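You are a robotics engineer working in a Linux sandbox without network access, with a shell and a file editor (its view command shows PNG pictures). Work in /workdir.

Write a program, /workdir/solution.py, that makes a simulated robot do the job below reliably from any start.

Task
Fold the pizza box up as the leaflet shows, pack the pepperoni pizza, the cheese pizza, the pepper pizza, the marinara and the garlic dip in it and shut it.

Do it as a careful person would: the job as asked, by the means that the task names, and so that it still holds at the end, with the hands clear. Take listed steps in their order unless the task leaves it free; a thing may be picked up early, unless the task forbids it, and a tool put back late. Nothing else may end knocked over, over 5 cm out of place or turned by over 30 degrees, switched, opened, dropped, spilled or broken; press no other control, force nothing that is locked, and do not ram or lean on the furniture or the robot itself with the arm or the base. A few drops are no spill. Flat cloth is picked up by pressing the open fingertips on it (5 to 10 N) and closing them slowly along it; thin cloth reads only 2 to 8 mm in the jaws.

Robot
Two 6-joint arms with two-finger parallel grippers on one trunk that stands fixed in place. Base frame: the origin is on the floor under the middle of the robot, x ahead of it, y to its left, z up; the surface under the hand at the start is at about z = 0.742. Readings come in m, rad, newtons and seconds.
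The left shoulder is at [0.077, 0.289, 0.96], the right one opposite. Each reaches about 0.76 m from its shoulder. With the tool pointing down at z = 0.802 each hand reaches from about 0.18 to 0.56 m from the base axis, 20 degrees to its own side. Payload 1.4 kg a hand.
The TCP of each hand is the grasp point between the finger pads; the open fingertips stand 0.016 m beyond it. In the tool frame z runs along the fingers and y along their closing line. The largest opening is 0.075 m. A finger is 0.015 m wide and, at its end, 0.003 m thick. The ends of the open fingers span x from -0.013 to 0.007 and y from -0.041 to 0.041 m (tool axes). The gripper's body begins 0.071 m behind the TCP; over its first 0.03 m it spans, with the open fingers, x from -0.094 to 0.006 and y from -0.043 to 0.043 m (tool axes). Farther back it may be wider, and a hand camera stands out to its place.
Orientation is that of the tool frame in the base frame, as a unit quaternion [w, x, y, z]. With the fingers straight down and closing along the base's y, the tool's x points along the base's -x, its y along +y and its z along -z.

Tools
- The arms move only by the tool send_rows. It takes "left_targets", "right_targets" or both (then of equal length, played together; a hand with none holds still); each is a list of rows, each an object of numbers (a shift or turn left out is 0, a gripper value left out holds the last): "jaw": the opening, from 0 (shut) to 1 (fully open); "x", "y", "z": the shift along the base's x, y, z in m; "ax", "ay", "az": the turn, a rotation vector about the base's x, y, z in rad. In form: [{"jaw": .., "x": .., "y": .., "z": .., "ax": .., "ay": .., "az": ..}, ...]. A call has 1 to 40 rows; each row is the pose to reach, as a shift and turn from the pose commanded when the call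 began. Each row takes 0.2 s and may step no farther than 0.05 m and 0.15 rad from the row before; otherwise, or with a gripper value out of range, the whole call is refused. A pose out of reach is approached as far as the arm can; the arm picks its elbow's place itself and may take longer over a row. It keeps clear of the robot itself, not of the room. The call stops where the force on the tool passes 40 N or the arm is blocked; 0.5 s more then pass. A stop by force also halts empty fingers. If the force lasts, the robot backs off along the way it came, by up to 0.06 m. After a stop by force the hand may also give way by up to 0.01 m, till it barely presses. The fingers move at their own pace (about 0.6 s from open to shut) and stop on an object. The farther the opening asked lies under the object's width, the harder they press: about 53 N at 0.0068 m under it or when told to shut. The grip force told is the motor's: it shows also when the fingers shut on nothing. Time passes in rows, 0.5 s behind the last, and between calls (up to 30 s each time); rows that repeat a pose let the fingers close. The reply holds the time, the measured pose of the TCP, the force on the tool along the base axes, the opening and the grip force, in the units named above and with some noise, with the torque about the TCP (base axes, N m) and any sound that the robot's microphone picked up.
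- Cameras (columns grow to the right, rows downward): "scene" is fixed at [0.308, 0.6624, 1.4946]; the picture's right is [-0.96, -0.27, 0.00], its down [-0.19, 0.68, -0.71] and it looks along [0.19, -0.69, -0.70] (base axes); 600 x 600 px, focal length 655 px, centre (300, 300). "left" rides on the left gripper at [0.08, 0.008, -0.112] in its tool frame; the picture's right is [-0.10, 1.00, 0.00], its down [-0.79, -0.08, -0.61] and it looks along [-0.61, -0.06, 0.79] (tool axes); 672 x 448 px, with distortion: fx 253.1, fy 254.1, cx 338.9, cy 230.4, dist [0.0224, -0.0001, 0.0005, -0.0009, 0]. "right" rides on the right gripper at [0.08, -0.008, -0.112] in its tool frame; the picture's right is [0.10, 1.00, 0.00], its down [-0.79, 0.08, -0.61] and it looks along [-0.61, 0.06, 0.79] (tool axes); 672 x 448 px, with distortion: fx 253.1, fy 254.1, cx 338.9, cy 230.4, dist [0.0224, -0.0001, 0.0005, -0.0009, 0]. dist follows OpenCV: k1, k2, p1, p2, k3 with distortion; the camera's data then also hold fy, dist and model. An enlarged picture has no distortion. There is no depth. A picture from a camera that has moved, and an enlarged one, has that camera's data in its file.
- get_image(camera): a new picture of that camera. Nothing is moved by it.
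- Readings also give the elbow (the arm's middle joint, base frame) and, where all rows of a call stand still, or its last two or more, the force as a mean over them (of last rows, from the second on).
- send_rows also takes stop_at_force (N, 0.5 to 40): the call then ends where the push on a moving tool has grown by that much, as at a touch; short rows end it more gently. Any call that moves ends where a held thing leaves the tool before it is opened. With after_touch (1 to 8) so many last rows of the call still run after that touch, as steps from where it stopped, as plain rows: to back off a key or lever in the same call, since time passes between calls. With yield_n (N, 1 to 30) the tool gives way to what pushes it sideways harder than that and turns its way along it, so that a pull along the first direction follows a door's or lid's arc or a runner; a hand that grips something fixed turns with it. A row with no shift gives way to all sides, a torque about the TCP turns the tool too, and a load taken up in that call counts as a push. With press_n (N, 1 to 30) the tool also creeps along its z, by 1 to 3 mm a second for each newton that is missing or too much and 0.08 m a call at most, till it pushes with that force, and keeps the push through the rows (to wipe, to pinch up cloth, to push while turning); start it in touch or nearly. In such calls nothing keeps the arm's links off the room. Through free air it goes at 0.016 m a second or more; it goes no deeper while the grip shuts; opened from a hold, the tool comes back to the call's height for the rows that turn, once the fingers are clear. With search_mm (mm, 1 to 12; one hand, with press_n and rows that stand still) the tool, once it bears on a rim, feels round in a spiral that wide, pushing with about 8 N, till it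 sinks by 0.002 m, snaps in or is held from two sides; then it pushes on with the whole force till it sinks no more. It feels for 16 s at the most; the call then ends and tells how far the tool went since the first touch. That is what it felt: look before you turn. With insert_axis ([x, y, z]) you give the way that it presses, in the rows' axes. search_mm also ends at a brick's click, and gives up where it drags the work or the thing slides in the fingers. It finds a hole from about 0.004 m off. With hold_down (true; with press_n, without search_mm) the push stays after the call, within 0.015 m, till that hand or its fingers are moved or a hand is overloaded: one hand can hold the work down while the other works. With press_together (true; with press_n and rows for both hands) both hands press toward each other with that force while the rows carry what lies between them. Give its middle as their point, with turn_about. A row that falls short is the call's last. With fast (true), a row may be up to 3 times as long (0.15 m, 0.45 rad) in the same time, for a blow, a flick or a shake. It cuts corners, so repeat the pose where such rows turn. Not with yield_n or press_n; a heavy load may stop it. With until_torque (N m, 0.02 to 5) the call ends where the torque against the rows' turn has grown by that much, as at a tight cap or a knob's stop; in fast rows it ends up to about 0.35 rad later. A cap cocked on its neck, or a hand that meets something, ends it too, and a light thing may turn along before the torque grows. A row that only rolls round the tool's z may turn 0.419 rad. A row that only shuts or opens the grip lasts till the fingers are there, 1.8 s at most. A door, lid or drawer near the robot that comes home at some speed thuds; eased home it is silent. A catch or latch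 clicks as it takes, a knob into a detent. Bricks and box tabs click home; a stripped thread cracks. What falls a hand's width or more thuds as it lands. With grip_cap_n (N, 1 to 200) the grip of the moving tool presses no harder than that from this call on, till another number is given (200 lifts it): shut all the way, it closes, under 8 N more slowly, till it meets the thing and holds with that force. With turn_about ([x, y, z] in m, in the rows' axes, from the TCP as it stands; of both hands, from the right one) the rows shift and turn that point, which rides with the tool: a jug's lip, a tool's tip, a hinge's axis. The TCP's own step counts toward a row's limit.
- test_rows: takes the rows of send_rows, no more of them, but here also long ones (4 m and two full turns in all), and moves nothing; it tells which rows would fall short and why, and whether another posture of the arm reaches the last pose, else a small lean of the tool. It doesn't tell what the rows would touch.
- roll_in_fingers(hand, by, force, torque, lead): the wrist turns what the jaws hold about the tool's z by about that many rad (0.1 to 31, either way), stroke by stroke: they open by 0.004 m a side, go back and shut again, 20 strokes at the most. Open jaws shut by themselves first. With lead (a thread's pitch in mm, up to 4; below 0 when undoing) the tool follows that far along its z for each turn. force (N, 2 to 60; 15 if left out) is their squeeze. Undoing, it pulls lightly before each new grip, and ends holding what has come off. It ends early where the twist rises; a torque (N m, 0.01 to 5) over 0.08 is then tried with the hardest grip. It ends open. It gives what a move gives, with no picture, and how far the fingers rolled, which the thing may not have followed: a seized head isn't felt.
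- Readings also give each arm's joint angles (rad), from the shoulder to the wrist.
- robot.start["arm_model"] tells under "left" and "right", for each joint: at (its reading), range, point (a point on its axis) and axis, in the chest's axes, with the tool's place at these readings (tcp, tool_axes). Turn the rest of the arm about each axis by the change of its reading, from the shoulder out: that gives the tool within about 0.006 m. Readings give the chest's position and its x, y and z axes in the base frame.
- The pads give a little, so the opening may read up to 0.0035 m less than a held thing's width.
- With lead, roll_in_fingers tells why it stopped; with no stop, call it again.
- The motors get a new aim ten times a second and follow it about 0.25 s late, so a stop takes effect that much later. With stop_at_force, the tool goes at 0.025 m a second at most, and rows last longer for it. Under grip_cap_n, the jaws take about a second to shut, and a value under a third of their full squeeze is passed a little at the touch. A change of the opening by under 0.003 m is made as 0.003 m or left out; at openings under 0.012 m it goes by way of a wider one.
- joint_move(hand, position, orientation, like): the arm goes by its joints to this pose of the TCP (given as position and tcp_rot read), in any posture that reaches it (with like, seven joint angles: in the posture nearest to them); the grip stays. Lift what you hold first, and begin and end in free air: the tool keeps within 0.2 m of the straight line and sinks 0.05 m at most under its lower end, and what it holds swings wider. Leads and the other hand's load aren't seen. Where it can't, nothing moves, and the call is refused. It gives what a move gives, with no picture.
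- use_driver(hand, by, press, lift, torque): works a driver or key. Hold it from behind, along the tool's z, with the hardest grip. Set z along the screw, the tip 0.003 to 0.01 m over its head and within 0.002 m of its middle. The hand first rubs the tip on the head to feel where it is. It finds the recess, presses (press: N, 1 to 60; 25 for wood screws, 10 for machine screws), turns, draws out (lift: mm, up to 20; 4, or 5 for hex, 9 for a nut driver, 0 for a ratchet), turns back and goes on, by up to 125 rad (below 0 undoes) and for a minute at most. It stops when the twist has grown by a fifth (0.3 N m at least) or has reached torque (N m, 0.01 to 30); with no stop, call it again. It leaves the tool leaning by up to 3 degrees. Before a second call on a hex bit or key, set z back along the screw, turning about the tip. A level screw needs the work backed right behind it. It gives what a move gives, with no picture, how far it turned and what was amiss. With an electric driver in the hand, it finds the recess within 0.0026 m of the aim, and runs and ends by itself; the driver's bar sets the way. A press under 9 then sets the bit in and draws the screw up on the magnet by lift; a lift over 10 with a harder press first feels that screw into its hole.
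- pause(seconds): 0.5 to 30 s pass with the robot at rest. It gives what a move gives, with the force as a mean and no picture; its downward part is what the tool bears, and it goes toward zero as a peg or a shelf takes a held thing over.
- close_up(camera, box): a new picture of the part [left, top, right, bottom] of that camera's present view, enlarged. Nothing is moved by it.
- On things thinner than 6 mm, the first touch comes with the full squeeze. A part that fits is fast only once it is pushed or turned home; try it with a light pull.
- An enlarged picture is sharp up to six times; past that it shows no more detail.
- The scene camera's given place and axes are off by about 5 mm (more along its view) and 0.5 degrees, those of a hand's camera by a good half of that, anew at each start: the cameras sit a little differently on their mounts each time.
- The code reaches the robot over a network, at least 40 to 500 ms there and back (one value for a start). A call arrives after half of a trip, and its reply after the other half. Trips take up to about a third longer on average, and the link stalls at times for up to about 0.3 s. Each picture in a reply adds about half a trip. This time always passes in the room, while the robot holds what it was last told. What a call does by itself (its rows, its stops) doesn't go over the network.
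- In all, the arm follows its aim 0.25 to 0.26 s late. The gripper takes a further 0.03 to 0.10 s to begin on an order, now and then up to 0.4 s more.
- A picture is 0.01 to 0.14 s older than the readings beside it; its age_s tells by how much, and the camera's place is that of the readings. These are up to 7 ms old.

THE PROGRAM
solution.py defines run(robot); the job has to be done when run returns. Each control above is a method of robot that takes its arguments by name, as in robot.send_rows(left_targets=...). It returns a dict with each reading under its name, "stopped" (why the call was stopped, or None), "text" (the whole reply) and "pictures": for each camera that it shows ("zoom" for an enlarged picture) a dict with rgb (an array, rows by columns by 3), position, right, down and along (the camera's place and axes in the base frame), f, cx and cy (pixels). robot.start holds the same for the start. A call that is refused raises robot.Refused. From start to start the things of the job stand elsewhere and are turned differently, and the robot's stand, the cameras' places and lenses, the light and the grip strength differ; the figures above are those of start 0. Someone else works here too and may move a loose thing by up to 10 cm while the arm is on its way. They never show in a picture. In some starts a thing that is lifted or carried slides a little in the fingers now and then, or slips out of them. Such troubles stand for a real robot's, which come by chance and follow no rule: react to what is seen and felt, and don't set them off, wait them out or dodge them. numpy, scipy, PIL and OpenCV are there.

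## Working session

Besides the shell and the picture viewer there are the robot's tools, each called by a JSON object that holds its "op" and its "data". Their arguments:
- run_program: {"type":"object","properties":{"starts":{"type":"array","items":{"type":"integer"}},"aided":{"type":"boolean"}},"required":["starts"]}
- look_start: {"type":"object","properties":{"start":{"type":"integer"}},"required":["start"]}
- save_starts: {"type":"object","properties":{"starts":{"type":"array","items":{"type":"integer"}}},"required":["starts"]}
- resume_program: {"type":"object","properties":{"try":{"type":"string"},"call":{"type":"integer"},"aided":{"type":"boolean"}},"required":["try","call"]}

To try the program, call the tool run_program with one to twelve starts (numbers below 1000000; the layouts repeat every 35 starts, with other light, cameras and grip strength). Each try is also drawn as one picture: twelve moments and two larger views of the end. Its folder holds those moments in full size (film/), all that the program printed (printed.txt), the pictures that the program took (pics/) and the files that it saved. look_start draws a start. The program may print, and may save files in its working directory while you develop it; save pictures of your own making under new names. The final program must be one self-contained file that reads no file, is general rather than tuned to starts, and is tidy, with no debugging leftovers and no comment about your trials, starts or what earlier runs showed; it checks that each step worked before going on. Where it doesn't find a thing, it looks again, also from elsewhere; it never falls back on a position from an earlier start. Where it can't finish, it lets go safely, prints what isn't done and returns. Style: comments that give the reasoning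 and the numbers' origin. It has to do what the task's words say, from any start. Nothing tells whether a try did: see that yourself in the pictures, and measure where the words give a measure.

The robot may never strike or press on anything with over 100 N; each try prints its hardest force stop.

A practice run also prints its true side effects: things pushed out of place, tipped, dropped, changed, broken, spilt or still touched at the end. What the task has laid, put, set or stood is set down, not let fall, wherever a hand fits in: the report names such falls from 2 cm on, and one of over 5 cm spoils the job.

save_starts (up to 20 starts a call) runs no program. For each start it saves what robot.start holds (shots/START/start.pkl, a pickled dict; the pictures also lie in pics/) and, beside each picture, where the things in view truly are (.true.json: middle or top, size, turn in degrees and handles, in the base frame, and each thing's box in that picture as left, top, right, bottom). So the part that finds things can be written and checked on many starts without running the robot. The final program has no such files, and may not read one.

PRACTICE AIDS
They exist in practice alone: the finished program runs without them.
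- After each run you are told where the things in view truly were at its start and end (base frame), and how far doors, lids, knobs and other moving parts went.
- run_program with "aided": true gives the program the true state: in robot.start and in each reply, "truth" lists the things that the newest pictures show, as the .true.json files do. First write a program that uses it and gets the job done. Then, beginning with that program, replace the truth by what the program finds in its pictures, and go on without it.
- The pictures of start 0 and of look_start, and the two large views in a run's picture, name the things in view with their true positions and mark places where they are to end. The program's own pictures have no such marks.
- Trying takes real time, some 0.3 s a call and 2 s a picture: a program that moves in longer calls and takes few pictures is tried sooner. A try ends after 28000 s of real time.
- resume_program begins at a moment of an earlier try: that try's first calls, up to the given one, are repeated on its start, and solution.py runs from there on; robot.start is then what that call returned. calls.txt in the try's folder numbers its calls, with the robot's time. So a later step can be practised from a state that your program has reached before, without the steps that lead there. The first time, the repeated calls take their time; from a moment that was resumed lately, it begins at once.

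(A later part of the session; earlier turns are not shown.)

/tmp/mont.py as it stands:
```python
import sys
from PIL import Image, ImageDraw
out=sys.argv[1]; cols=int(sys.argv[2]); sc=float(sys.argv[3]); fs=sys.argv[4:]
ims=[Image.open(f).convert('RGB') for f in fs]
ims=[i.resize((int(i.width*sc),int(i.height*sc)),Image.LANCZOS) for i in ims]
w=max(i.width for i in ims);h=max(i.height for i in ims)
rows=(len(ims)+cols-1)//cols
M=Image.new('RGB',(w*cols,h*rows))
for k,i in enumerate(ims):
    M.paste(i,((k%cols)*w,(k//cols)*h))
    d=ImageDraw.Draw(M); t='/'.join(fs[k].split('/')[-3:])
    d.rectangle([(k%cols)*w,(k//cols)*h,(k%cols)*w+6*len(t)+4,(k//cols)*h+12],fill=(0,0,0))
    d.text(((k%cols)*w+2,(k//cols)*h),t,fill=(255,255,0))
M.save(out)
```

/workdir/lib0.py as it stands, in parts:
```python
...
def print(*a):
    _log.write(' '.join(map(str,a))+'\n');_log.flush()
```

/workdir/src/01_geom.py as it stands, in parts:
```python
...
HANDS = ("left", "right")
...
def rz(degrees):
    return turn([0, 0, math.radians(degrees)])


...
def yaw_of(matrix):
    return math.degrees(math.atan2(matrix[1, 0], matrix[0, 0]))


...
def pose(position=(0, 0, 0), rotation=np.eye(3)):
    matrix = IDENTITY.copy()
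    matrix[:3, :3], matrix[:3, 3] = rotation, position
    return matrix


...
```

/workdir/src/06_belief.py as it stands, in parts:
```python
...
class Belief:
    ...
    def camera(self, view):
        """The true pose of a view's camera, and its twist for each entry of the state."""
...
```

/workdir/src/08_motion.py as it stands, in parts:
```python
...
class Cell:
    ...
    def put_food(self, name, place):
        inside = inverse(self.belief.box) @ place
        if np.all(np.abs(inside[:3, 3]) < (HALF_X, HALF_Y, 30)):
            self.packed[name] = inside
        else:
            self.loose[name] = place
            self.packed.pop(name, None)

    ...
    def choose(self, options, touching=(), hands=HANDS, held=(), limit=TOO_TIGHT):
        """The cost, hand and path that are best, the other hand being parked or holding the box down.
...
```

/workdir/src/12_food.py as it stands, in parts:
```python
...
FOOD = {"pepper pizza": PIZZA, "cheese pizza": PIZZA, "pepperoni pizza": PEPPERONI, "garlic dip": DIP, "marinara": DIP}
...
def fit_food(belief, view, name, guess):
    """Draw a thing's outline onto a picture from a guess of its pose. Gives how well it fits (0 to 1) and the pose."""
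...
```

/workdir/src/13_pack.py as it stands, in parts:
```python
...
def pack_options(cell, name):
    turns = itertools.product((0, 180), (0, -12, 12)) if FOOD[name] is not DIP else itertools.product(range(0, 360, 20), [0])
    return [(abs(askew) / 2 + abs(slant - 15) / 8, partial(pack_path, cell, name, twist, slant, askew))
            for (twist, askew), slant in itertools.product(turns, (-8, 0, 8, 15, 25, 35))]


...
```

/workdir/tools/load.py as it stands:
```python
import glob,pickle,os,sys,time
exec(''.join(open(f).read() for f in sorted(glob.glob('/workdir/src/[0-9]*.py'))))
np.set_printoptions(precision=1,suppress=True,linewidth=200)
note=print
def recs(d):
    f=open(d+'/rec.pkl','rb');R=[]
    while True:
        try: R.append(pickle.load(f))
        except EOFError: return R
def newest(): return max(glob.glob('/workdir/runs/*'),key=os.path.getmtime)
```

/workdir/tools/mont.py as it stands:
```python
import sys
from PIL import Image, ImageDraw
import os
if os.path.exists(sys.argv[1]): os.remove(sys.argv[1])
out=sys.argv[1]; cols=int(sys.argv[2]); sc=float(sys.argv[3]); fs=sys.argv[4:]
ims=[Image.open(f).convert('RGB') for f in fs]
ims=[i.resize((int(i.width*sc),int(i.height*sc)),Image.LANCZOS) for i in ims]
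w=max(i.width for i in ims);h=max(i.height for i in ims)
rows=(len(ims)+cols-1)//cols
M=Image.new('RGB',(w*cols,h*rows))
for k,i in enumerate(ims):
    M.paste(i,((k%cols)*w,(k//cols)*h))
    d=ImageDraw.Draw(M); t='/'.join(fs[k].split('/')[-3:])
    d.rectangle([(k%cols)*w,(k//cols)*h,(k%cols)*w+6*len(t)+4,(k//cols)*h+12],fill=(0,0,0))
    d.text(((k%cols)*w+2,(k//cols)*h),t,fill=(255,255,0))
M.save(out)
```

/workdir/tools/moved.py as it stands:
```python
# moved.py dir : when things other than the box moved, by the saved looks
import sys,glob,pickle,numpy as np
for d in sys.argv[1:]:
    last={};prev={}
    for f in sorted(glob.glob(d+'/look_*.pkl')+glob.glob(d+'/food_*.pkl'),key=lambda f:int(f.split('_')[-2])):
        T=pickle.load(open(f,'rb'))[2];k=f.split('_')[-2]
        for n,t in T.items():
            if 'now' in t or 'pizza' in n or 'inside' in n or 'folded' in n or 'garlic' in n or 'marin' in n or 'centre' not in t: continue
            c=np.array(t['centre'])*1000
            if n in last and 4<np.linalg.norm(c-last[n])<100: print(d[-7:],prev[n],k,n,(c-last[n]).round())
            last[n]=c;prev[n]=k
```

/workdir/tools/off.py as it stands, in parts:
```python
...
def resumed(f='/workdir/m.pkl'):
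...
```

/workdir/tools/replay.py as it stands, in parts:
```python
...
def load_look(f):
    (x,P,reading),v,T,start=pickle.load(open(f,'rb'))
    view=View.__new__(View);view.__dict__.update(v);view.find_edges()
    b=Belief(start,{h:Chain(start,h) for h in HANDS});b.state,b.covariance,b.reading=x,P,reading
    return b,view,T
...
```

```bash
cd /workdir; V=LOST W=200 tools/lg 076_start18 11 14 | grep -v "^ look\|snap"; cat tools/off.py; cat tools/pk.py
```

```text
 food 675l cheese1.11d(5 -2 0) garlic1.12 marinar1.12d(4 -1 -0) pepper1.12d(4 -2 1) peppero1.00d(4 -3 1)
chose right 1.2 slide_path (left (35 50 -15 0 23 0) (371 -193 744)) None
#682 work [0. 0. 0.] r tip [143. 91.2 26. ] err [-0.6 1.3 -1.3] rot [0.2 -0.3 -0.1] F [-1.4 -1.1 -0.3] gap 2.0/57 T box=(370 -188 746 y-20 t0)
chose right 0.0 pack_path (180 15 0) None
 food 688r cheese1.11 garlic1.12 pepper1.10 peppero1.02d(-0 -4 5)
#692 around r tip [-8. 243.7 20.1] err [0.5 2.3 5.5] rot [0.6 -0.1 -0. ] F [0.1 -1.1 1.1] gap 61.8/0 
#693 held r tip [-9.5 242. 16.3] err [-1. 0.7 1.7] rot [0.2 0.1 -0.1] F [-1.2 -0.4 0.4] gap 38.6/3 
 in hand 0.67 [-2.6 -2.3 0.6] True
#700 down r tip [26.6 -48.6 8.7] err [-2.2 3.4 5.3] rot [0.9 0.1 0.5] F [-0.4 0.3 3.8] gap 38.6/3 T rbe=91
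 food 704r cheese0.95d(-2 -7 5) pepper1.12@(28 -48 2)y180 peppero1.03d(-1 -6 3)
JOB pack the pepper pizza #0 -> 7
MARK 12 call 705 t 2933.70
 food 708l cheese1.11d(3 -4 2) peppero1.00d(2 -4 2)
chose right 3.1 pack_path (180 35 0) None
 food 712r cheese1.02 garlic0.90d(6 -4 3) marinar1.06 peppero0.97d(1 -5 4)
#715 around r tip [60.8 270.3 17.8] err [-1.7 0.8 0.6] rot [0.4 -0.3 0.2] F [0. 0. 1.3] gap 61.5/0 
#716 held r tip [59.9 268.9 13.2] err [-2.5 -0.6 -4. ] rot [0.1 0. 0.2] F [1.2 -0.9 2.9] gap 38.3/3 
 in hand 0.56 [-6.5 2.8 6.6] True
#725 down r tip [35.8 3. 8.9] err [3.1 7. 3.7] rot [0.4 -0.7 0.7] F [-0.4 0.5 0.3] gap 38.3/3 
 food 729r cheese1.12@(33 3 2)y180 garlic1.07d(3 -6 2) pepper1.12 peppero0.92d(0 -4 4)
JOB pack the cheese pizza #0 -> 1
MARK 13 call 730 t 3000.10
 food 733l peppero0.98d(2 -5 3)
chose left 4.8 rake_path (90 38 -90 97) None
 food 737l peppero1.01
 food 741l cheese0.96d(-2 6 7) peppero1.10d(2 -2 5)
TROUBLE pack the pepperoni pizza no arm can get at the pepperoni pizza
JOB pack the pepperoni pizza #0 -> -inf
 food 746l peppero1.11d(4 -2 2)
TROUBLE pack the pepperoni pizza no arm can get at the pepperoni pizza
JOB pack the pepperoni pizza #1 -> -inf
 food 751l peppero1.12d(4 -2 2)
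chose left 2.8 rake_path (90 22 -90 59) None
 food 755l garlic0.99d(4 1 1) peppero1.08
 food 759l cheese1.11d(-0 2 4) garlic1.12 marinar1.12d(4 -1 1) peppero1.11d(2 -2 5)
chose right 67.0 pack_path (180 15 0) None
 food 763r garlic1.12 peppero1.02
#765 around r tip [1.1 244.2 13.9] err [-0. 1. -0.9] rot [0.1 0.3 0.4] F [0.6 0.7 0.3] gap 62.1/0 
#766 held r tip [0.9 243.9 10.5] err [-0.2 0.7 -4.3] rot [0.1 0.3 0.4] F [-0.9 -0.9 1. ] gap 38.6/3 
 in hand 0.59 [5.7 0.8 -3.7] True
#774 down r tip [29.2 49.9 6.6] err [0.5 1.9 3.2] rot [0.4 -0. 0. ] F [-1.5 -0.3 0.2] gap 38.6/3 T lbe=86 box=(372 -188 745 y-20 t0)
 food 778r cheese1.12@(33 0 2)y180 garlic1.12d(3 -5 3) marinar1.12d(4 -1 -0) pepper1.12 peppero1.12@(31 50 2)y180
JOB pack the pepperoni pizza #2 -> 6
exec(open('/workdir/tools/load.py').read())
import json,copy
def show(*a,**k): pass
_d=open('/workdir/src/dev.py').read();exec(_d[_d.index('def brief'):_d.index('def guarded')]);_sh=str
def snap(*a,**k): pass
class Fake:
    """Ideal kinematics, no physics."""
    class Refused(Exception): pass
    def __init__(s,n):
        s.start=pickle.load(open(f'/workdir/shots/{n}/start.pkl','rb'));s.r={k:v for k,v in s.start.items() if k!='pictures'};s.r['stopped']=None;s.r['text']='';s.t=0
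    def send_rows(s,**k):
        s.r=dict(s.r)
        for h in HANDS:
            rows=k.get(h+'_targets')
            if rows:
                s.t+=.2*len(rows)+.5
                P=read_pose(s.r,h);w=rows[-1]
                s.r[h+'_position']=list(P[:3,3]/1000+[w['x'],w['y'],w['z']])
                x,y,z,q=Rotation.from_matrix(turn([w['ax'],w['ay'],w['az']])@P[:3,:3]).as_quat();s.r[h+'_tcp_rot']=[q,x,y,z]
                s.r[h+'_finger_gap']=max(w['jaw']*.075,.0025 if k.get('grip_cap_n') else .008)
        return s.r
    def pause(s,seconds): s.t+=seconds;return s.r
def true_things(n):
    T={}
    for c in('scene','left','right'):
        for x in json.load(open(f'/workdir/shots/{n}/pics/000_{c}.true.json'))['things']: T[x['name']]=x
    return T
def fake(n,x=None,**angles):
    cell=Cell(Fake(n));b=cell.belief;t=true_things(n)['pizza box']
    b.state[b.part['box']]=[*np.array(t['centre'])*1000,0,0,t['yaw']+90]
    cell.lane=b.box
    if x is not None: b.state[b.part['box'][:3]]=apply(b.box,((x-b['box'][0])/b.box[0,0],0,0))
    for k,v in angles.items(): b.state[b.part[k.replace('_',' ')]]=v
    cell.look=lambda *a:1.0
    return cell
from scipy.spatial import HalfspaceIntersection
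from scipy.optimize import linprog
_V={}
def verts(pl):
    k=pl.tobytes()
    if k not in _V:
        r=linprog([0,0,0,-1],A_ub=np.c_[pl[:,:3],np.ones(len(pl))],b_ub=-pl[:,3],bounds=[(None,None)]*4)
        _V[k]=HalfspaceIntersection(pl,r.x[:3]).intersections
    return _V[k]
def draw(cell,steps={},folds={},zoom=0.55,centre=(380,-50,850),views=('top','side'),size=400):
    """steps: hand -> Step"""
    b=cell.belief;S=[]
    for h,col in(('left',(60,160,60)),('right',(200,90,60))):
        st=steps.get(h) or cell.arms[h].aimed();folds={**folds,**st.folds}
        S+=[(f,p,col) for f,p in hand_solids(st.tool,st.gap)+link_solids(*b.chains[h].forward(b.joints_for(h,st.tool))[1:])]
    S+=[(b.box@f,p,(200,200,200)) for f,p in zip(panel_poses({**b.angles,**folds}).values(),PANEL_SOLIDS)]
    S+=[(np.eye(4),block((0,-400,745),(145,400,865)),(90,90,90))]
    out=[]
    for v in views:
        R={'top':np.array([[1,0,0],[0,-1,0],[0,0,1.]]),'side':np.array([[1,0,0],[0,0,-1],[0,-1,0.]])@b.box[:3,:3].T,'front':np.array([[0,-1,0],[0,0,-1],[-1,0,0.]])@b.box[:3,:3].T}[v]
        im=np.full((size,size,3),255,np.uint8)
        P=[((apply(f,verts(p))-centre)@R.T*zoom+size/2,c) for f,p,c in S]
        for q,c in sorted(P,key=lambda e:e[0][:,2].mean()):
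            h=cv2.convexHull(np.int32(q[:,:2]*4));o=im.copy();cv2.fillConvexPoly(o,h,c,cv2.LINE_AA,2);im=cv2.addWeighted(o,.5,im,.5,0);cv2.polylines(im,[h],True,(0,0,0),1,cv2.LINE_AA,2)
        out.append(im)
    return np.vstack(out)
def mark(*a): pass
def resumed(f='/workdir/m.pkl'):
    start,x,P,arms,d,_=pickle.load(open(f,'rb'))
    r=Fake(0);r.start=start;r.r={k:v for k,v in start.items() if k!='pictures'};r.r['stopped']=None
    cell=Cell(r);cell.__dict__.update(d);b=cell.belief;b.state,b.covariance=x,P;b.locked=d.get('_locked',set())
    for h,a in cell.arms.items():
        a.command,a.joints,a.heading,s=arms[h];a.step=Step(*s);a.step=a.step._replace(push=np.r_[a.step.push,0,0,0][:6])
        r.r[h+'_position']=list(a.command[:3,3]/1000);x_,y,z,q=Rotation.from_matrix(a.command[:3,:3]).as_quat();r.r[h+'_tcp_rot']=[q,x_,y,z]
    b.reading=r.r;cell.look=lambda *a:1.0
    return cell
def why(P,steps):
    out=[]
    for s in steps:
        j=P.belief.joints_for(P.hand,s.tool);pts=apply(s.tool,hand_points(s.gap));_,_,e,w,m,_=P.chain.forward(j)[1];L=np.r_[np.linspace(e,w,6),[m]]
        tp,ed=P.card(s.folds);lim=np.degrees(np.minimum(j-P.chain.limits[:,0],P.chain.limits[:,1]-j));lim[2]=(np.degrees(j[2])-14)/3
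        out.append((lim.min(),lim.argmin()+1,min(P.TRUNK(pts),P.TRUNK(L)-45),min(P.other(pts)-15,P.other(L)-60),min(tp(pts),distance_to(hand_solids(s.tool,s.gap))(ed)),P.clutter(pts)))
    o=np.array(out);k=o.argmin(0)
    return f'room {o[k[0],0]:.0f}(J{o[k[0],1]:.0f}@{k[0]}) '+' '.join(f'{n} {o[k[i],i]:.0f}@{k[i]}' for i,n in((2,'trunk'),(3,'other'),(4,'card'),(5,'clutter')))+f' /{len(steps)}'
_choose=Cell.choose
def _choose2(self,options,touching=(),hands=HANDS,held=False,limit=100):
    r=c,h,m,hold=_choose(self,options,touching,hands,held,limit)
    if m:
        if VERB: print('  >',why(Planner(self,h,touching,[self.belief.joints_for(OTHER[h],self.parking(OTHER[h]).tool)]),[s for p in m() for s in p]),f'cost {c:.0f}')
        self.chosen=h,m
        if VERB and hold:
            w=hold.args[-1];self.hold=hold()[1][1]
            print('  hold',brief(hold.args[:4]),why(Planner(self,OTHER[h],[n for n in PANELS if n=='base' or abs(self.belief[n])<7],[self.belief.joints_for(h,s.tool) for s in w]),sum(hold(),[])))
    elif VERB:
        for h in hands:
            P=Planner(self,h,touching,[self.belief.joints_for(OTHER[h],self.parking(OTHER[h]).tool)])
            O=options[h] if h in options else options
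            R=sorted(((-min(P.chain.room(self.belief.joints_for(h,s.tool)) for p in m() for s in p),i) for i,(d,m) in enumerate(O)))
            for _,i in R[:3]: m=O[i][1];print('  no:',h,brief(m.args[1:]),why(P,[s for p in m() for s in p]))
    return r
Cell.choose=_choose2;VERB=True
def film(cell,hand,steps,k=5,**kw):
    cv2.imwrite('/workdir/v/m.png',np.hstack([draw(cell,{hand:steps[i]},**kw) for i in np.linspace(0,len(steps)-1,k).round().astype(int)]))
Arm.lag=lambda s:np.zeros(3)

Belief.see_box=lambda s,v,*a:(s.covariance.__imul__(0.01),True)[1]
Belief.see_fingertips=lambda s,v:True
Cell.picture=lambda s,c:None
Cell.check_pinch=lambda s,h:None
Cell.settle=lambda s,h,steps,speed=60:s.move(h,steps,speed)
Arm.amend=lambda s,k:None

def with_food(c,n):
    for k,t in true_things(n).items():
        if k in FOOD: c.put_food(k,pose(np.array(t['centre'])*1000-(0,0,t['size'][2]*500),rz(t['yaw'])))
    survey_food(c)
def note_food(*a): return set(FOOD)
def fit_food(b,v,n,g): return 0,g
def check_held(*a): pass
Cell.close_up=lambda *a:None
import os;os.environ['OPENBLAS_NUM_THREADS']='1'
# pk.py layouts... : packing offline
import sys,time
exec(open('/workdir/tools/off.py').read());VERB=False
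from multiprocessing import Pool
FOLDED=dict(left=90,right=90,left_front_ear=90,right_front_ear=90,left_back_ear=89,right_back_ear=89,front=90,top=86,inner=94,left_flap=92,right_flap=92,lip=67,back=41)
def one(n):
    global note,VERB
    out=[];t=time.time()
    def note(*a):
        if a[0]=='chose': out.append(f"{a[3].split('_')[0]}:{a[1][0]}{float(a[2]):.0f}"+(a[4] if 'slide' not in a[3] else ''))
        elif a[0][:3]=='JOB': out.append(f"@{c.belief['box'][0]:.0f},{c.belief['box'][5]:.0f}="+a[0].split()[-1]+' |')
        elif a[0]=='TROUBLE': raise Trouble(a[2])
    c=fake(n,x=340,**FOLDED);c.belief.covariance*=.01;with_food(c,n)
    try:
        for j in jobs(c):
            if 'pack' in j.text: insist(c,j)
    except Trouble as e:
        out.append(f'FAIL {e}');VERB=True;nm=j.text[9:];c.choose(pack_options(c,nm),(nm,'base'),['left']);VERB=False
    print(n,' '.join(out),f'{time.time()-t:.0f}s',flush=True)
if __name__=='__main__': Pool(2).map(one,list(map(int,sys.argv[1:])),1)
```

```bash
cd /workdir; cat > /tmp/a.py <<'E'
exec(open('/workdir/tools/off.py').read())
c=resumed('/workdir/runs/076_start18/mark_13.pkl')
for f in ('733','741','759'):
    _,_,T,_=pickle.load(open(f'/workdir/runs/076_start18/food_{f}_left.pkl','rb'))
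    t=T['pepperoni pizza'];print(f,np.round(np.array(t['centre'])*1000),t['yaw'])
    c.put_food('pepperoni pizza',pose(np.array(t['centre'])*1000-(0,0,9),rz(t['yaw'])))
    for h in HANDS: print(h,c.choose(pack_options(c,'pepperoni pizza'),('pepperoni pizza','base'),[h])[0])
E
python3 /tmp/a.py
```

```text
733 [594.  42. 761.] -90.0
  no: left (pepperoni pizza 0 35 12) room -7(J3@0) trunk 62@13 other 82@18 card -0@14 clutter 16@2 /19
  no: left (pepperoni pizza 0 35 0) room -13(J3@0) trunk 59@8 other 82@18 card -0@14 clutter 16@2 /19
  no: left (pepperoni pizza 0 25 12) room -14(J3@0) trunk 50@11 other 75@18 card -0@14 clutter 16@2 /19
left inf
  no: right (pepperoni pizza 180 35 -12) room -13(J3@0) trunk 52@15 other 228@0 card -0@14 clutter 16@2 /19
  no: right (pepperoni pizza 180 35 0) room -17(J3@0) trunk 52@15 other 238@0 card -0@14 clutter 16@2 /19
  no: right (pepperoni pizza 0 -8 -12) room -20(J4@0) trunk 74@14 other 187@0 card -6@15 clutter 16@2 /19
right inf
741 [505.  42. 761.] -89.0
  > room 14(J3@18) trunk 62@13 other 82@18 card -0@14 clutter 16@2 /19 cost 32
left 32.02083199461049
  > room 13(J3@0) trunk 52@15 other 234@0 card -0@14 clutter 16@2 /19 cost 32
right 32.02083199461049
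759 [455.  42. 761.] -89.0
  > room 14(J3@18) trunk 62@13 other 82@18 card -0@14 clutter 16@2 /19 cost 32
left 32.02083199461049
  > room 10(J3@0) trunk 51@5 other 180@0 card -0@14 clutter 16@2 /19 cost 29
right 29.251673194827163
```

```bash
cd /workdir; for s in 0 7 18 19; do echo "== $s"; V=LOST W=260 tools/lg 076_start$s 11 16 | grep -E "down|@|in hand|slide|rake|pack_path" | sed -E 's/ (garlic|marinar|pepper|peppero|cheese)[0-9.]+(d\([^)]*\))?( |$)/ /g; s/ (garlic|marinar|pepper|peppero|cheese)[0-9.]+(d\([^)]*\))?( |$)/ /g; s/rot \[[^]]*\] //; s/tip \[[^]]*\] //' | tr '\n' ' ' | sed 's/chose/\nchose/g' | cut -c1-300; echo; done
```

```text
== 0

chose right 1.2 slide_path (right (-35 50 15 180 23 0) (372 -185 742)) None 
chose right 1.2 pack_path (180 25 0) None  in hand 0.61 [-3. 2.2 -2.1] True #716 down r err [0.8 4.2 8.1] F [-2.7 0.3 4.2] gap 38.0/4 T rbe=86  food 720r pepper1.12@(30 -49 2)y180  
chose right 2.5 pack_path (180 35 0) None  in hand 0.62 [-3.4 -2.6 -5.1] True #743 down r err [5.4 7.8 8.1] F [-1.5 0.4 4.4] gap 37.0/5   food 747r cheese1.12@(33 1 2)y181  
chose left 3.8 rake_path (90 30 90 89) None 
chose left 10.4 pack_path (0 25 0) None  in hand 0.57 [-2.7 -3.1 1.6] True #773 down l err [2.4 1.4 6.6] F [0.2 -0.5 0.3] gap 38.2/3   food 778r cheese1.12@(33 -3 2)y183 peppero1.10@(30 47 2)y-1 

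== 7

chose left 4.2 pack_path (0 35 0) None  in hand 0.67 [-2.5 -2.8 5.1] True #721 down l err [4.3 -0.8 1.2] F [0.2 0.7 -0.1] gap 31.1/2 T back=42 rbe=85 box=(333 -134 745 y-15 t0)  food 728r pepper0.99@(31 -49 2)y-3d(2 -3 -10) 
chose left 2.8 rake_path (90 22 90 62) None 
chose left 76.0 rake_path (90 22 90 62) None 
chose left 38.1 pack_path (0 25 0) None  in hand 0.63 [-3.1 -3.2 4.9] True #764 down l err [3.6 -0.3 3.2] F [-0.1 -0.5 0.6] gap 35.3/6   food 769r cheese1.12@(31 -4 2)y-1  
chose left 87.8 rake_path (90 45 90 147) None 
chose left 1.5 pack_path (0 25 0) None  in hand 0.53 [-2.1 -3.3 -5.6] True #807 down l err [1.8 -2.9 11.6] F [-2.4 1.2 4.2] gap 35.5/6 T back=41 lbe=86  food 812r pepper0.96@(31 -52 2)y-2 peppero1.12@(31 46 2)y0 
chose right 1.2 slide_path (left (35 50 -15 0 23 0) (377 -112 741)) None 
chose left 4.0 pack_path (0 15 0) None  in hand 0.78 [-1.4 -0.3 -0.9] True #846 down l err [0.7 -0.6 9.6] F [-0.1 -0.7 0.3] gap 44.3/8 T box=(365 -114 745 y-34 t0)  food 851r cheese1.12@(32 -6 2)y-1d(-1 0 4) marinar1.12@(-35 -42 2)y-4  
chose left 4.0 pack_path (0 15 0) None  in hand 0.78 [3.3 0.3 -4.5] True #875 down l err [-1.9 0.5 7.5] F [-2.7 2.1 3.8] gap 44.3/5 T lbe=85 box=(366 -114 745 y-35 t0)  food 880r garlic1.12@(-34 38 2)y-4  

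== 18

chose right 1.2 slide_path (left (35 50 -15 0 23 0) (371 -193 744)) None 
chose right 0.0 pack_path (180 15 0) None  in hand 0.67 [-2.6 -2.3 0.6] True #700 down r err [-2.2 3.4 5.3] F [-0.4 0.3 3.8] gap 38.6/3 T rbe=91  food 704r pepper1.12@(28 -48 2)y180  
chose right 3.1 pack_path (180 35 0) None  in hand 0.56 [-6.5 2.8 6.6] True #725 down r err [3.1 7. 3.7] F [-0.4 0.5 0.3] gap 38.3/3   food 729r cheese1.12@(33 3 2)y180  
chose left 4.8 rake_path (90 38 -90 97) None 
chose left 2.8 rake_path (90 22 -90 59) None 
chose right 67.0 pack_path (180 15 0) None  in hand 0.59 [5.7 0.8 -3.7] True #774 down r err [0.5 1.9 3.2] F [-1.5 -0.3 0.2] gap 38.6/3 T lbe=86 box=(372 -188 745 y-20 t0)  food 778r cheese1.12@(33 0 2)y180 peppero1.12@(31 50 2)y180 
chose right 4.4 pack_path (40 15 0) None  in hand 0.80 [0.2 0.4 2.4] True #797 down r err [0.5 1.7 2.4] F [-1. 0.3 0.3] gap 43.8/7 T rbe=86  food 801r marinar1.12@(-35 -37 2)y-41 pepper1.10@(30 -49 2)y179 
chose right 2.2 pack_path (40 8 0) None  in hand 0.75 [1.2 0.5 0.6] True #817 down r err [-2.5 -1.8 2.7] F [-1.7 -0.3 4. ] gap 44.1/7   food 821r garlic1.12@(-36 39 2)y-41d(-0 -0 4)  

== 19

chose left 0.0 pack_path (180 15 0) None  in hand 0.73 [-0.5 -0.5 1.3] True #684 down l err [-0.2 1.4 3.8] F [-0.7 1.6 3.1] gap 38.3/3 T rbe=90  food 689r pepper1.12@(29 -52 2)y-180  
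chose left 0.0 pack_path (180 15 0) None  in hand 0.62 [-1.4 3.1 0.9] True #704 down l err [-1.2 1.5 6. ] F [-1.8 1.3 3.3] gap 35.7/6   food 708l cheese1.12@(29 -5 2)y-181 pepper1.12@(28 -55 2)y-180  
chose left 0.0 pack_path (0 15 0) None  in hand 0.00 [0. 0. 0.] True  in hand 0.00 [0. 0. 0.] True #735 down l err [-6. -0.4 11.4] F [-2.6 1.8 6.8] gap 36.5/5   food 739l peppero1.03@(21 45 2)y-1d(1 -1 -5) 
chose left 7.6 pack_path (0 0 0) None  in hand 0.70 [-0.6 -0.3 1.4] True #753 down l err [-1. 2. 0.2] F [-0.2 1.2 1.2] gap 43.2/6 T rbe=89 box=(319 -57 743 y1 t0)  food 758r marinar1.12@(-39 -39 2)y5  
chose left 1.2 slide_path (left (35 50 -15 0 23 0) (368 -30 744)) None 
chose left 3.7 pack_path (0 15 0) None  in hand 0.78 [0.7 0.3 0.1] True #783 down l err [-2.9 0.6 3.4] F [-1.2 1.4 1.6] gap 44.2/6 T lbe=87 box=(371 -32 743 y-21 t0)  food 787l garlic1.12@(-34 39 2)y0 peppero1.04@(31 46 2)y1d(-1 -1 5) 
```

```bash
cd /workdir; V=LOST W=200 tools/lg 076_start7 12 14 | grep -E "food|chose" | head -14; cat > /tmp/a.py <<'E'
exec(open('/workdir/tools/off.py').read())
for m,n in ((12,'cheese pizza'),(13,'pepperoni pizza')):
    c=resumed(f'/workdir/runs/076_start7/mark_{m}.pkl')
    print({k[:8]:(np.round(v[:3,3]),round(yaw_of(v))) for k,v in c.loose.items()},c.tall_things[0][0][:3,3],c.belief['box'])
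    options = [(lean / 8, partial(rake_path, c, n, twist, lean, heading, 100)) for twist, lean, heading in itertools.product((90,-90), (22, 30, 38, 45), (90, -90))]
    r=c.choose(options,(n,'base'));print(r[0],r[2] and r[2].args[2:])
E
python3 /tmp/a.py
```

```text
 food 732l cheese1.08d(9 3 -0) peppero0.94d(9 3 1)
chose left 2.8 rake_path (90 22 90 62) None
 food 739l pepper1.00d(242 303 4) peppero1.11d(10 3 -1)
 food 742l cheese1.09d(8 3 1) peppero0.95d(7 3 2)
chose left 76.0 rake_path (90 22 90 62) None
 food 745l cheese1.12d(10 4 -2) peppero1.11d(11 4 -2)
 food 750l cheese1.08d(10 2 -1) garlic1.12d(9 2 -3) marinar1.12d(9 2 -3)
chose left 38.1 pack_path (0 25 0) None
 food 753l cheese1.09d(9 1 -2)
 food 769r cheese1.12@(31 -4 2)y-1 garlic1.11d(7 -1 -2) marinar1.12d(9 1 -5)
 food 773l peppero1.10d(8 1 1)
chose left 87.8 rake_path (90 45 90 147) None
 food 780l peppero1.04d(9 2 -0)
 food 788l garlic1.12d(9 3 0) marinar1.12d(9 3 -3) peppero1.11d(9 3 2)
{'pepper p': (array([520.,  82., 750.]), -93), 'garlic d': (array([444.,  43., 751.]), -90), 'marinara': (array([450., 127., 747.]), -90), 'cheese p': (array([589., 108., 750.]), -90), 'pepperon': (array([668.,  79., 752.]), -93)} [723.3 134.  741.7] [ 338.5 -138.1  740.7    0.     0.   -14. ]
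  > room 7(J6@3) trunk 77@4 other 305@5 card 21@1 clutter 19@3 /6 cost 3
2.8973451316316248 (90, 22, 90, 100)
{'pepper p': (array([590., 109., 750.]), -90), 'garlic d': (array([445.,  45., 749.]), -90), 'marinara': (array([451., 127., 747.]), -90), 'cheese p': (array([534., 108., 749.]), -90), 'pepperon': (array([670.,  78., 750.]), -92)} [723.3 134.  741.7] [ 337.5 -138.8  740.8    0.     0.   -13.8]
  no: left (pepperoni pizza 90 45 90 100) room 12(J6@3) trunk 82@3 other 295@5 card -9@3 clutter 18@3 /6
  no: left (pepperoni pizza 90 38 90 100) room 6(J3@0) trunk 78@5 other 292@5 card -8@3 clutter 18@3 /6
  no: left (pepperoni pizza 90 45 -90 100) room -1(J3@0) trunk 61@5 other 275@5 card -9@3 clutter 18@3 /6
  no: right (pepperoni pizza 90 45 -90 100) room -15(J3@0) trunk 65@2 other 135@5 card -9@3 clutter 18@3 /6
  no: right (pepperoni pizza 90 38 -90 100) room -19(J3@0) trunk 63@2 other 136@5 card -8@3 clutter 18@3 /6
  no: right (pepperoni pizza 90 30 -90 100) room -23(J3@0) trunk 59@2 other 136@5 card -7@3 clutter 19@3 /6
inf None
```

```bash
cd /workdir; python3 tools/moved.py runs/076_start{0,7,14,18,19} 2>&1 | cut -c1-220 | head -40; python3 tools/mont.py /tmp/m.png 2 1 runs/076_start7/food_739.jpg runs/076_start7/food_745.jpg
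```

```text
_start0 480 500 wooden serving board [ 1. -8.  0.]
_start0 627 692 wooden serving board [-3. 50.  0.]
```

View /tmp/m.png

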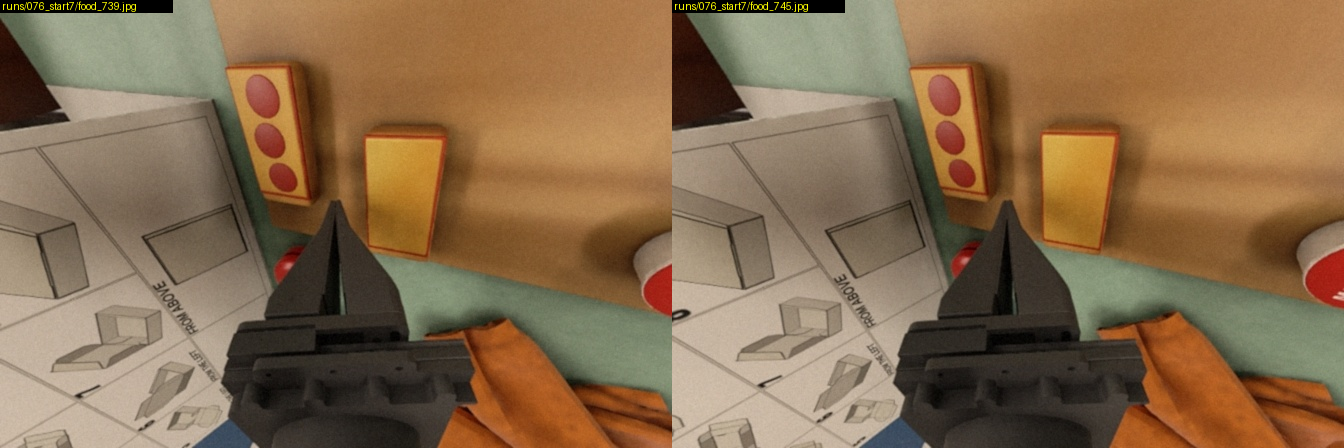

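```bash
cd /workdir; cat > /tmp/b.py <<'E'
import os;os.environ["OPENBLAS_NUM_THREADS"]="1"
exec(open('/workdir/tools/replay.py').read().split("if __name__")[0])
from multiprocessing import Pool
G={}
def named(shape,colours,border): G['c']=colours,border;return G['n']
def one(f):
    try: b,v,T=load_look(f)
    except Exception: return []
    out=[]
    for n in list(FOOD)[:3]:
        if n in T:
            G['n']=n;G['c']=None
            g=pose(np.array(T[n]['centre'])*1000+(0,0,-10)+np.array({'7':(10,3,0),'5':(-4,2,0),'10':(-1,4,1),'16':(4,0,0)}.get(f.split('start')[1].split('/')[0],0)),rz(T[n]['yaw']))
            s,p=fit_food(b,v,n,g)
            if s>.72: out.append((f,n,s,*G['c'],np.linalg.norm(b.camera(v)[0][:3,3]-p[:3,3])/v.focal[0]))
    return out
R=sum(Pool(2).map(one,sorted(glob.glob('/workdir/runs/07[56]_start*/food_*.pkl'))),[])
pickle.dump(R,open('/tmp/R.pkl','wb'));print(len(R))
E
python3 /tmp/b.py; cat > /tmp/c.py <<'E'
import pickle,numpy as np
np.set_printoptions(precision=2,suppress=True,linewidth=200)
R=pickle.load(open('/tmp/R.pkl','rb'))
def feats(c,b):
    red,green,blue=b
    g=np.log((c[:,1]+10)/(c[:,0]+10)*(red+10)/(green+10))
    r=np.log((c[:,0]+10))
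    return np.quantile(g,.95),np.quantile(g,.3),np.quantile(g,.95)-np.median(g),np.quantile(g,.97)-np.quantile(g,.3),np.quantile(np.abs(g[2:]-g[:-2]),.9)
for n in ('pepper pizza','cheese pizza','pepperoni pizza'):
  for sc in (0,1):
    F=np.array([feats(r[3],r[4]) for r in R if r[1]==n and ('scene' in r[0])==sc])
    if len(F): print(n[:9],sc,len(F),'min',F.min(0),'5%',np.quantile(F,.05,axis=0),'95%',np.quantile(F,.95,axis=0),'max',F.max(0))
E
python3 /tmp/c.py
```

```text
316
pepper pi 0 73 min [ 0.27 -0.03  0.22  0.27  0.13] 5% [ 0.28 -0.02  0.27  0.31  0.15] 95% [0.66 0.03 0.64 0.7  0.43] max [0.76 0.03 0.75 0.79 0.59]
pepper pi 1 6 min [ 0.2  -0.02  0.19  0.23  0.1 ] 5% [ 0.21 -0.01  0.2   0.24  0.1 ] 95% [0.43 0.01 0.4  0.45 0.24] max [0.45 0.02 0.41 0.47 0.26]
cheese pi 0 87 min [-0.   -0.07  0.02  0.03  0.01] 5% [ 0.01 -0.05  0.03  0.05  0.01] 95% [0.07 0.   0.08 0.11 0.02] max [0.1  0.02 0.1  0.12 0.02]
cheese pi 1 6 min [ 0.03 -0.04  0.04  0.06  0.01] 5% [ 0.03 -0.03  0.04  0.06  0.01] 95% [ 0.05 -0.    0.06  0.08  0.01] max [ 0.06 -0.    0.06  0.08  0.01]
pepperoni 0 138 min [-0.03 -0.84  0.05  0.1   0.07] 5% [ 0.   -0.82  0.13  0.17  0.09] 95% [ 0.05 -0.14  0.8   0.86  0.49] max [ 0.09 -0.08  0.81  0.87  0.59]
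pepperoni 1 6 min [ 0.01 -0.44  0.09  0.16  0.08] 5% [ 0.01 -0.42  0.09  0.16  0.08] 95% [ 0.04 -0.15  0.38  0.46  0.25] max [ 0.04 -0.15  0.41  0.48  0.26]
```

```bash
cd /workdir; cp -r src old/src_v13a; cat tools/sub.py; cat src/04_solids.py | sed -n 40,89p; grep -n "def within" -A8 src/03_arm.py; grep -n "def room" -A6 src/03_arm.py
```

```text
def sub(f,a,b,n=1):
    import glob
    f=glob.glob(f'/workdir/src/{f}*')[0];s=open(f).read();assert a in s,(f,a);open(f,'w').write(s.replace(a,b,n))
@lru_cache(100)
def hand_points(gap):
    finger = FINGER_POINTS + (0, gap / 2, 0)
    return np.r_[finger, finger * (1, -1, 1), HAND_POINTS]


def block(low, high):
    return np.c_[np.r_[np.eye(3), -np.eye(3)], np.r_[-np.asarray(high, float), low]]


def hand_solids(tool, gap, with_camera=True):
    """(pose, planes) of a gripper's parts."""
    parts = [(tool @ pose((0, s * gap / 2, 0)), planes) for s in (1, -1) for planes in FINGER_SOLIDS[s]]
    return parts + [(tool, planes) for planes in HAND_SOLIDS[:4 if with_camera else 2]]


def link_solids(points, axes):
    """(pose, planes) of square beams round an arm's links and its wrist motor."""
    wrist = points[5] + axes[5] * ((points[4] - points[5]) @ axes[5])
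    parts = []
    for first, last, across in ((points[1], points[2], axes[1]), (points[2], points[3], axes[1]),
                                (points[3], wrist, axes[1]), (wrist, wrist + 60 * unit(points[4] - wrist), axes[1])):
        along = unit(last - first)
        frame = pose(first, np.c_[along, across, np.cross(along, across)])
        parts.append((frame, block((-40, -42, -42), (np.linalg.norm(last - first) + 40, 42, 42))))
    return parts


def hides(frame, planes, eye, points, margin):
    """Which of the lines from the eye to the points pass through a solid grown by a margin."""
    normals = planes[:, :3] @ frame[:3, :3].T
    gap = (eye - frame[:3, 3]) @ normals.T + planes[:, 3] - margin
    rate = (points - eye) @ normals.T
    crossing = -gap / np.where(np.abs(rate) < 1e-9, 1e-9, rate)
    enter = np.where(rate <= -1e-9, crossing, 0).max(1, initial=0)
    leave = np.where(rate > -1e-9, crossing, 1).min(1, initial=1)
    return enter < leave


def distance_to(solids):
    """A function that tells how near any of its points comes to any of the (pose, planes)."""
    most = max(len(planes) for _, planes in solids)
    table = np.empty((most, len(solids), 4), np.float32)
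    for number, (frame, planes) in enumerate(solids):
        table[:len(planes), number] = planes @ inverse(frame)
        table[len(planes):, number] = table[0, number]
    normals, offsets = table[..., :3].reshape(-1, 3), table[..., 3].reshape(-1, 1)
    return lambda points: float((normals @ np.float32(points.T) + offsets).reshape(most, -1).max(0).min())


53:    def within(self, joints, margin=0.01, elbow=20):
54-        low, high = self.limits.T + [[margin], [-margin]]
55-        low[2] = np.radians(elbow)
56-        return np.clip(joints, low, high)
57-
58-    def room(self, joints):
59-        """Degrees left before a joint's end, or half the mm left before the elbow is straight (at 14 degrees)."""
60-        bend = joints[2] - math.radians(14)
61-        return min(math.degrees(((joints[:, None] - self.limits) * (1, -1)).min()), 32 * bend * abs(bend))
58:    def room(self, joints):
59-        """Degrees left before a joint's end, or half the mm left before the elbow is straight (at 14 degrees)."""
60-        bend = joints[2] - math.radians(14)
61-        return min(math.degrees(((joints[:, None] - self.limits) * (1, -1)).min()), 32 * bend * abs(bend))
```

```bash
cd /workdir; sed -n 1,38p src/04_solids.py; cat src/10_front.py
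```

```text
# ---------------------------------------------------------------------------------------------
# Convex solids, to tell what a camera can see and what a hand would meet.
# ---------------------------------------------------------------------------------------------

def solid(corners):
    """The planes (n, d) of the corners' hull: n . x + d < 0 inside."""
    return np.unique(ConvexHull(corners).equations.round(5), axis=0)


def lofted(*layers):
    """Corners in the tool frame, from layers (height over the fingertips, x from, to, y from, to)."""
    return np.array([(x, y, TIP[2] - h) for h, x0, x1, y0, y1 in layers for x in (x0, x1) for y in (y0, y1)])


# The gripper as measured in pictures from the side. A finger is a triangular plate: its edge on
# the camera's side is straight, the other slants at 45 degrees.
FINGER_PARTS = [lofted((0, -4.5, 6.5, 0, 2.2), (28, -32, 7, 0, 6.8)),
                lofted((28, -32, 7, 0, 6.8), (55, -62, 7, 1, 18.5)),
                lofted((55, -62, 7, 1, 18.5), (66, -94, 7, 2, 23.5), (83, -94, 7, 2, 23.5))]
HAND_PARTS = [lofted((77, -94, 7, -43, 43), (105, -94, 7, -43, 43)),
              lofted((105, -72, -16, -28, 28), (210, -72, -16, -28, 28)),
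              lofted((133, -16, 75, -12, 12), (143, -16, 75, -12, 12)),
              lofted((123, 72, 100, -20, 20), (153, 72, 100, -20, 20))]
FINGER_SOLIDS = {s: [solid(part * [1, s, 1]) for part in FINGER_PARTS] for s in (1, -1)}
HAND_SOLIDS = [solid(part) for part in HAND_PARTS]
PANEL_SOLIDS = [solid([(x, y, z) for x, y in panel[3] for z in (-CARD / 2, CARD / 2)]) for panel in PANELS.values()]


def wireframe(parts, spacing=14):
    """Points along the edges of eight-cornered parts."""
    return np.unique(np.vstack([np.linspace(part[i], part[i | bit], 2 + int(np.linalg.norm(part[i] - part[i | bit]) / spacing))
                                for part in parts for i in range(8) for bit in (1, 2, 4)]).round(2), axis=0)


FINGER_POINTS, HAND_POINTS = wireframe(FINGER_PARTS), wireframe(HAND_PARTS, 25)
SHUT_FINGERS = wireframe([part * (1, s, 1) for part in FINGER_PARTS for s in (1, -1)], 3)

# ---------------------------------------------------------------------------------------------
# The front wall, which rolls over the front ears and locks into the base.
# ---------------------------------------------------------------------------------------------

def hook_inner_wall(cell):
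    """Turn the inner wall up and the front wall down. Of the two creases between them, the inner one is the weaker and bends."""
    belief = cell.belief
    skew = max(0, 90 - belief["front"] - belief["top"] - belief["inner"])
    options = [(abs(along) / 15 + abs(slant) / 10 + less / 4,
                partial(fold_path, belief, "inner", Grip(along, width_of("inner"), slant, flip, 17 / cos(slant), skew),
                        120 - less, {"front": 4, "top": 10}, (-130, 0, 0)))
               for along, slant, flip, less in itertools.product((0, -15, 15), (0, -15, 15, -28, 28), (0, 180), (0, 10, 20, 30))]
    fold(cell, "inner", *approach(cell, 420, 20, options, ["inner"], held=ANYWHERE), 25)


Poise = namedtuple("Poise", "along lean slant flip")


def push_step(belief, name, poise, folds, width, overlap, gap, force):
    """The outer finger, or both when shut, behind a panel and reaching so far in from its edge."""
    panel = belief.panel(name, folds) @ crease_frame(name, poise.along)
    rotation = (belief.box @ crease_frame(name))[:3, :3] @ rx(poise.lean)
    _, radial, inward = panel[:3, :3].T
    _, outward, up = rotation.T
    # A panel that overhangs the fingertip bears on the finger with its edge.
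    point = apply(panel, (0, width, -CARD / 2)) - overlap * (up if up @ inward > 0 else radial)
    frame = pose(point + outward * (-gap / 2 if gap else 3), rotation)
    step = fingers_at(frame, (0, 0, 0), ry(poise.slant) @ rz(poise.flip), gap, folds=folds)
    sunk = belief["box"][2] - CARD / 2 - apply(step.tool, hand_points(gap))[:, 2].min()
    # Part of the push goes toward the crease, so that a slip takes the finger away from the edge.
    return raised(step, max(sunk, 0))._replace(push=np.r_[force * (inward - 0.5 * radial), 0, 0, 0])


def drawn_out(belief, name, step, distance):
    """The step moved level, away from a crease of the flat blank."""
    return step._replace(tool=pose(distance * (belief.box @ crease_frame(name))[:3, 1]) @ step.tool, push=NO_PUSH)


def double_path(belief, name, poise, farthest, others):
    final = {**others, name: farthest}
    stages = [{crease: belief[crease] + share * (angle - belief[crease]) for crease, angle in final.items()}
              for share in np.linspace(0, 1, 7)]
    over = [push_step(belief, name, poise, folds, width_of(name), 16, 0, 3) for folds in stages]
    behind = drawn_out(belief, name, over[0], 12)
    press = bearing_on(over[-1], apply(over[-1].tool, TIP), (0, 0, -6))
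    return [raised(behind, 35), behind], over, [press], [raised(step, 6) for step in over[:2:-1]] + [raised(over[3], 45)]


def double_over(cell, name, poises, others):
    """Push a standing flap right over onto its neighbour, so that it rests beyond the square."""
    belief = cell.belief
    options = [(abs(poise.along) / 15 + abs(poise.slant) / 10 + abs(poise.lean + 10) / 10,
                partial(double_path, belief, name, poise, 162, others)) for poise in poises]
    hand, make = approach(cell, 420, 30, options, [name, PANELS[name][0], *others], held=ANYWHERE)
    near, over, press, leave = make()
    cell.move(hand, near, speed=60)
    cell.work(hand, over, stride=9)
    cell.move(hand, press, rest=2)
    cell.wait(SETTING)
    show(cell,hand,'doubled')    # DEV
    cell.move(hand, leave, speed=80)
    belief.box_may_slide(4)
    belief.assume(name, 95, 10)
    for crease in others:
        belief.assume(crease, 4, 4)
    cell.inspect(hand)


def roll_path(belief, poise):
    ridge = width_of("front") + width_of("top")

    def lifting(angle, lean, gap=OPEN - 1):
        return push_step(belief, "front", poise._replace(lean=lean), {"front": angle}, ridge, 14, gap, 4)

    def pressing(angles, lean, force, **more):
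        """The finger on the lid's side presses the inner wall down; the other one backs the front wall."""
        folds = dict(zip(("front", "top", "inner"), angles))
        panels = panel_poses({**belief.angles, **folds})
        point = apply(panels["inner"], (-132.5 - 35, poise.along, -CARD / 2))
        corners = apply(panels["top"], [(-125.8, poise.along, -CARD / 2), (-132.5, poise.along, -CARD / 2)])
        across = ry(lean)[:, 0]
        gap = ((point - corners) @ across).max()
        return fingers_at(belief.box, point - across * gap / 2, ry(lean) @ rx(-poise.slant) @ rz(90 + poise.flip), gap,
                          (0, 0, -force), folds=folds, **more)

    rise = [lifting(angle, poise.lean) for angle in spaced(belief["front"], 86)]
    behind = drawn_out(belief, "front", rise[0], 10)
    over = [lifting(87, -26), lifting(87, -26, 42)]
    down = [pressing((85, 10, 106), -8, 4), pressing((87, 10, 120), 0, 4), pressing((89, 20, 126), 0, 4)]
    shut = pressing((90, 57, 123), 0, 0, squeeze=True)
    return ([drawn_back(behind, 65), behind], rise + over + down,
            [bearing_on(raised(shut, 6), apply(shut.tool, TIP), (0, 0, -12))])


def ridge_path(belief, y, slant, lean):
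    step = fingers_at(belief.box, (-70.5, y, WALL + 4), rx(slant) @ ry(lean))
    return ([raised(step, 25), raised(step, 4)],
            [bearing_on(step, apply(step.tool, TIP), belief.box[:3, :3] @ (0.15, 0, -1) * force) for force in (8, 24, 33)])


def lock_front(cell, holder, shut):
    """Press the rolled wall down with the other hand till its tabs click, and tell whether they did."""
    belief, hand, s = cell.belief, OTHER[holder], 1 if holder == "right" else -1
    paths = [(abs(y - 55) / 15 + slant / 10 + lean / 5, partial(ridge_path, belief, s * y, -s * slant, -lean))
             for y, slant, lean in itertools.product((55, 70), (0, 10, 20, 30, 40), (0, 8))]
    cost, make = Planner(cell, hand, ("top", "inner", "front")).best(paths, limit=cell.TOO_TIGHT)
    if make is None:
        raise Trouble("no arm can press the front wall down")
    note('ridge',cost,make.args[1:])    # DEV
    cell.lift_off(hand)
    cell.arrive(hand, make()[0][0], belief["box"][:2], True)
    near, (touch, firm, hard) = make()
    cell.move(hand, near + [touch], speed=40, rest=2)
    clicks, loose = cell.clicks, raised(shut, 0)._replace(squeeze=False)
    # Squeezing brings the tabs over their slots but also jams them, so the jaws are set to just
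    # over three cards' thickness. Should the tabs miss, the jaws work them to and fro.
    for gap, press in ((9.5, firm), (9.5, hard), (4, hard), (10, hard), (4, hard), (16, hard)):
        if cell.clicks < clicks + 2:
            cell.move(holder, [loose._replace(gap=gap)], rest=3)
            cell.move(hand, [press], speed=40, rest=12)
            show(cell,hand,f'press {gap}')    # DEV
    # The tabs hold by friction alone and click before they are quite home.
    cell.move(holder, [loose._replace(gap=12)], rest=3)
    cell.move(hand, [hard], speed=40)
    cell.wait(SETTING)
    show(cell,hand,'home')    # DEV
    cell.move(hand, near[::-1], speed=60)
    return cell.clicks > clicks


def roll_front(cell):
    belief = cell.belief
    options = [(abs(y) / 15 + abs(slant - 38) / 4 + (lean + 24) / 4, partial(roll_path, belief, Poise(y, lean, slant, flip)))
               for y, lean, slant, flip in itertools.product((0, -8, 8), (-24, -16, -8), (30, 38, 45), (0, 180))]
    hand, make = approach(cell, 420, 30, options, ("inner", "top", "front"), ["left"], held=ON_BASE)
    near, roll, [shut] = make()
    cell.move(hand, near, speed=60)
    cell.work(hand, roll, stride=10, most=18, grip_cap_n=45)
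    cell.move(hand, [shut], speed=40, rest=10)
    show(cell,hand,'shut')    # DEV
    if not 5 < belief.gap(hand) < 16:
        raise Trouble("the front wall hasn't rolled over")
    for name, angle in {**shut.folds, "left front ear": 90, "right front ear": 90, "left": 89, "right": 89}.items():
        belief.assume(name, angle, 1)
    locked = lock_front(cell, hand, shut)
    free = raised(shut, 0)._replace(gap=25 if locked else OPEN - 1, squeeze=False)
    cell.move(hand, [free, drawn_back(free, 65)], speed=60)
    for name, angle in zip(("front", "top", "inner"), (89.5, 82, 97) if locked else (52, 31, 89)):
        belief.assume(name, angle, 0.5 if locked else 5)
    if locked:
        belief.locked = {"front", "top", "inner", "left", "right", "left front ear", "right front ear"}
    cell.inspect(hand)


def fold_front(cell, attempt):
    """Take the front wall on from whatever state it is in."""
    belief = cell.belief

    def bend():
        return belief["top"] + belief["inner"]

    if belief["front"] + bend() < ENOUGH_TO_PINCH:
        tip_box(cell, "front", 70, 400, 0)
    if bend() < 45 or bend() < 82 and belief["front"] > 22:
        hook_inner_wall(cell)
    if 45 <= bend() < 82:
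        poises = [Poise(*values) for values in itertools.product((0, -15, 15), (0, -10, -20), (0, -15, 15, -30, 30), (0, 180))]
        double_over(cell, "inner", poises, {"front": 3, "top": 6})
    if bend() >= 82:
        roll_front(cell)
```

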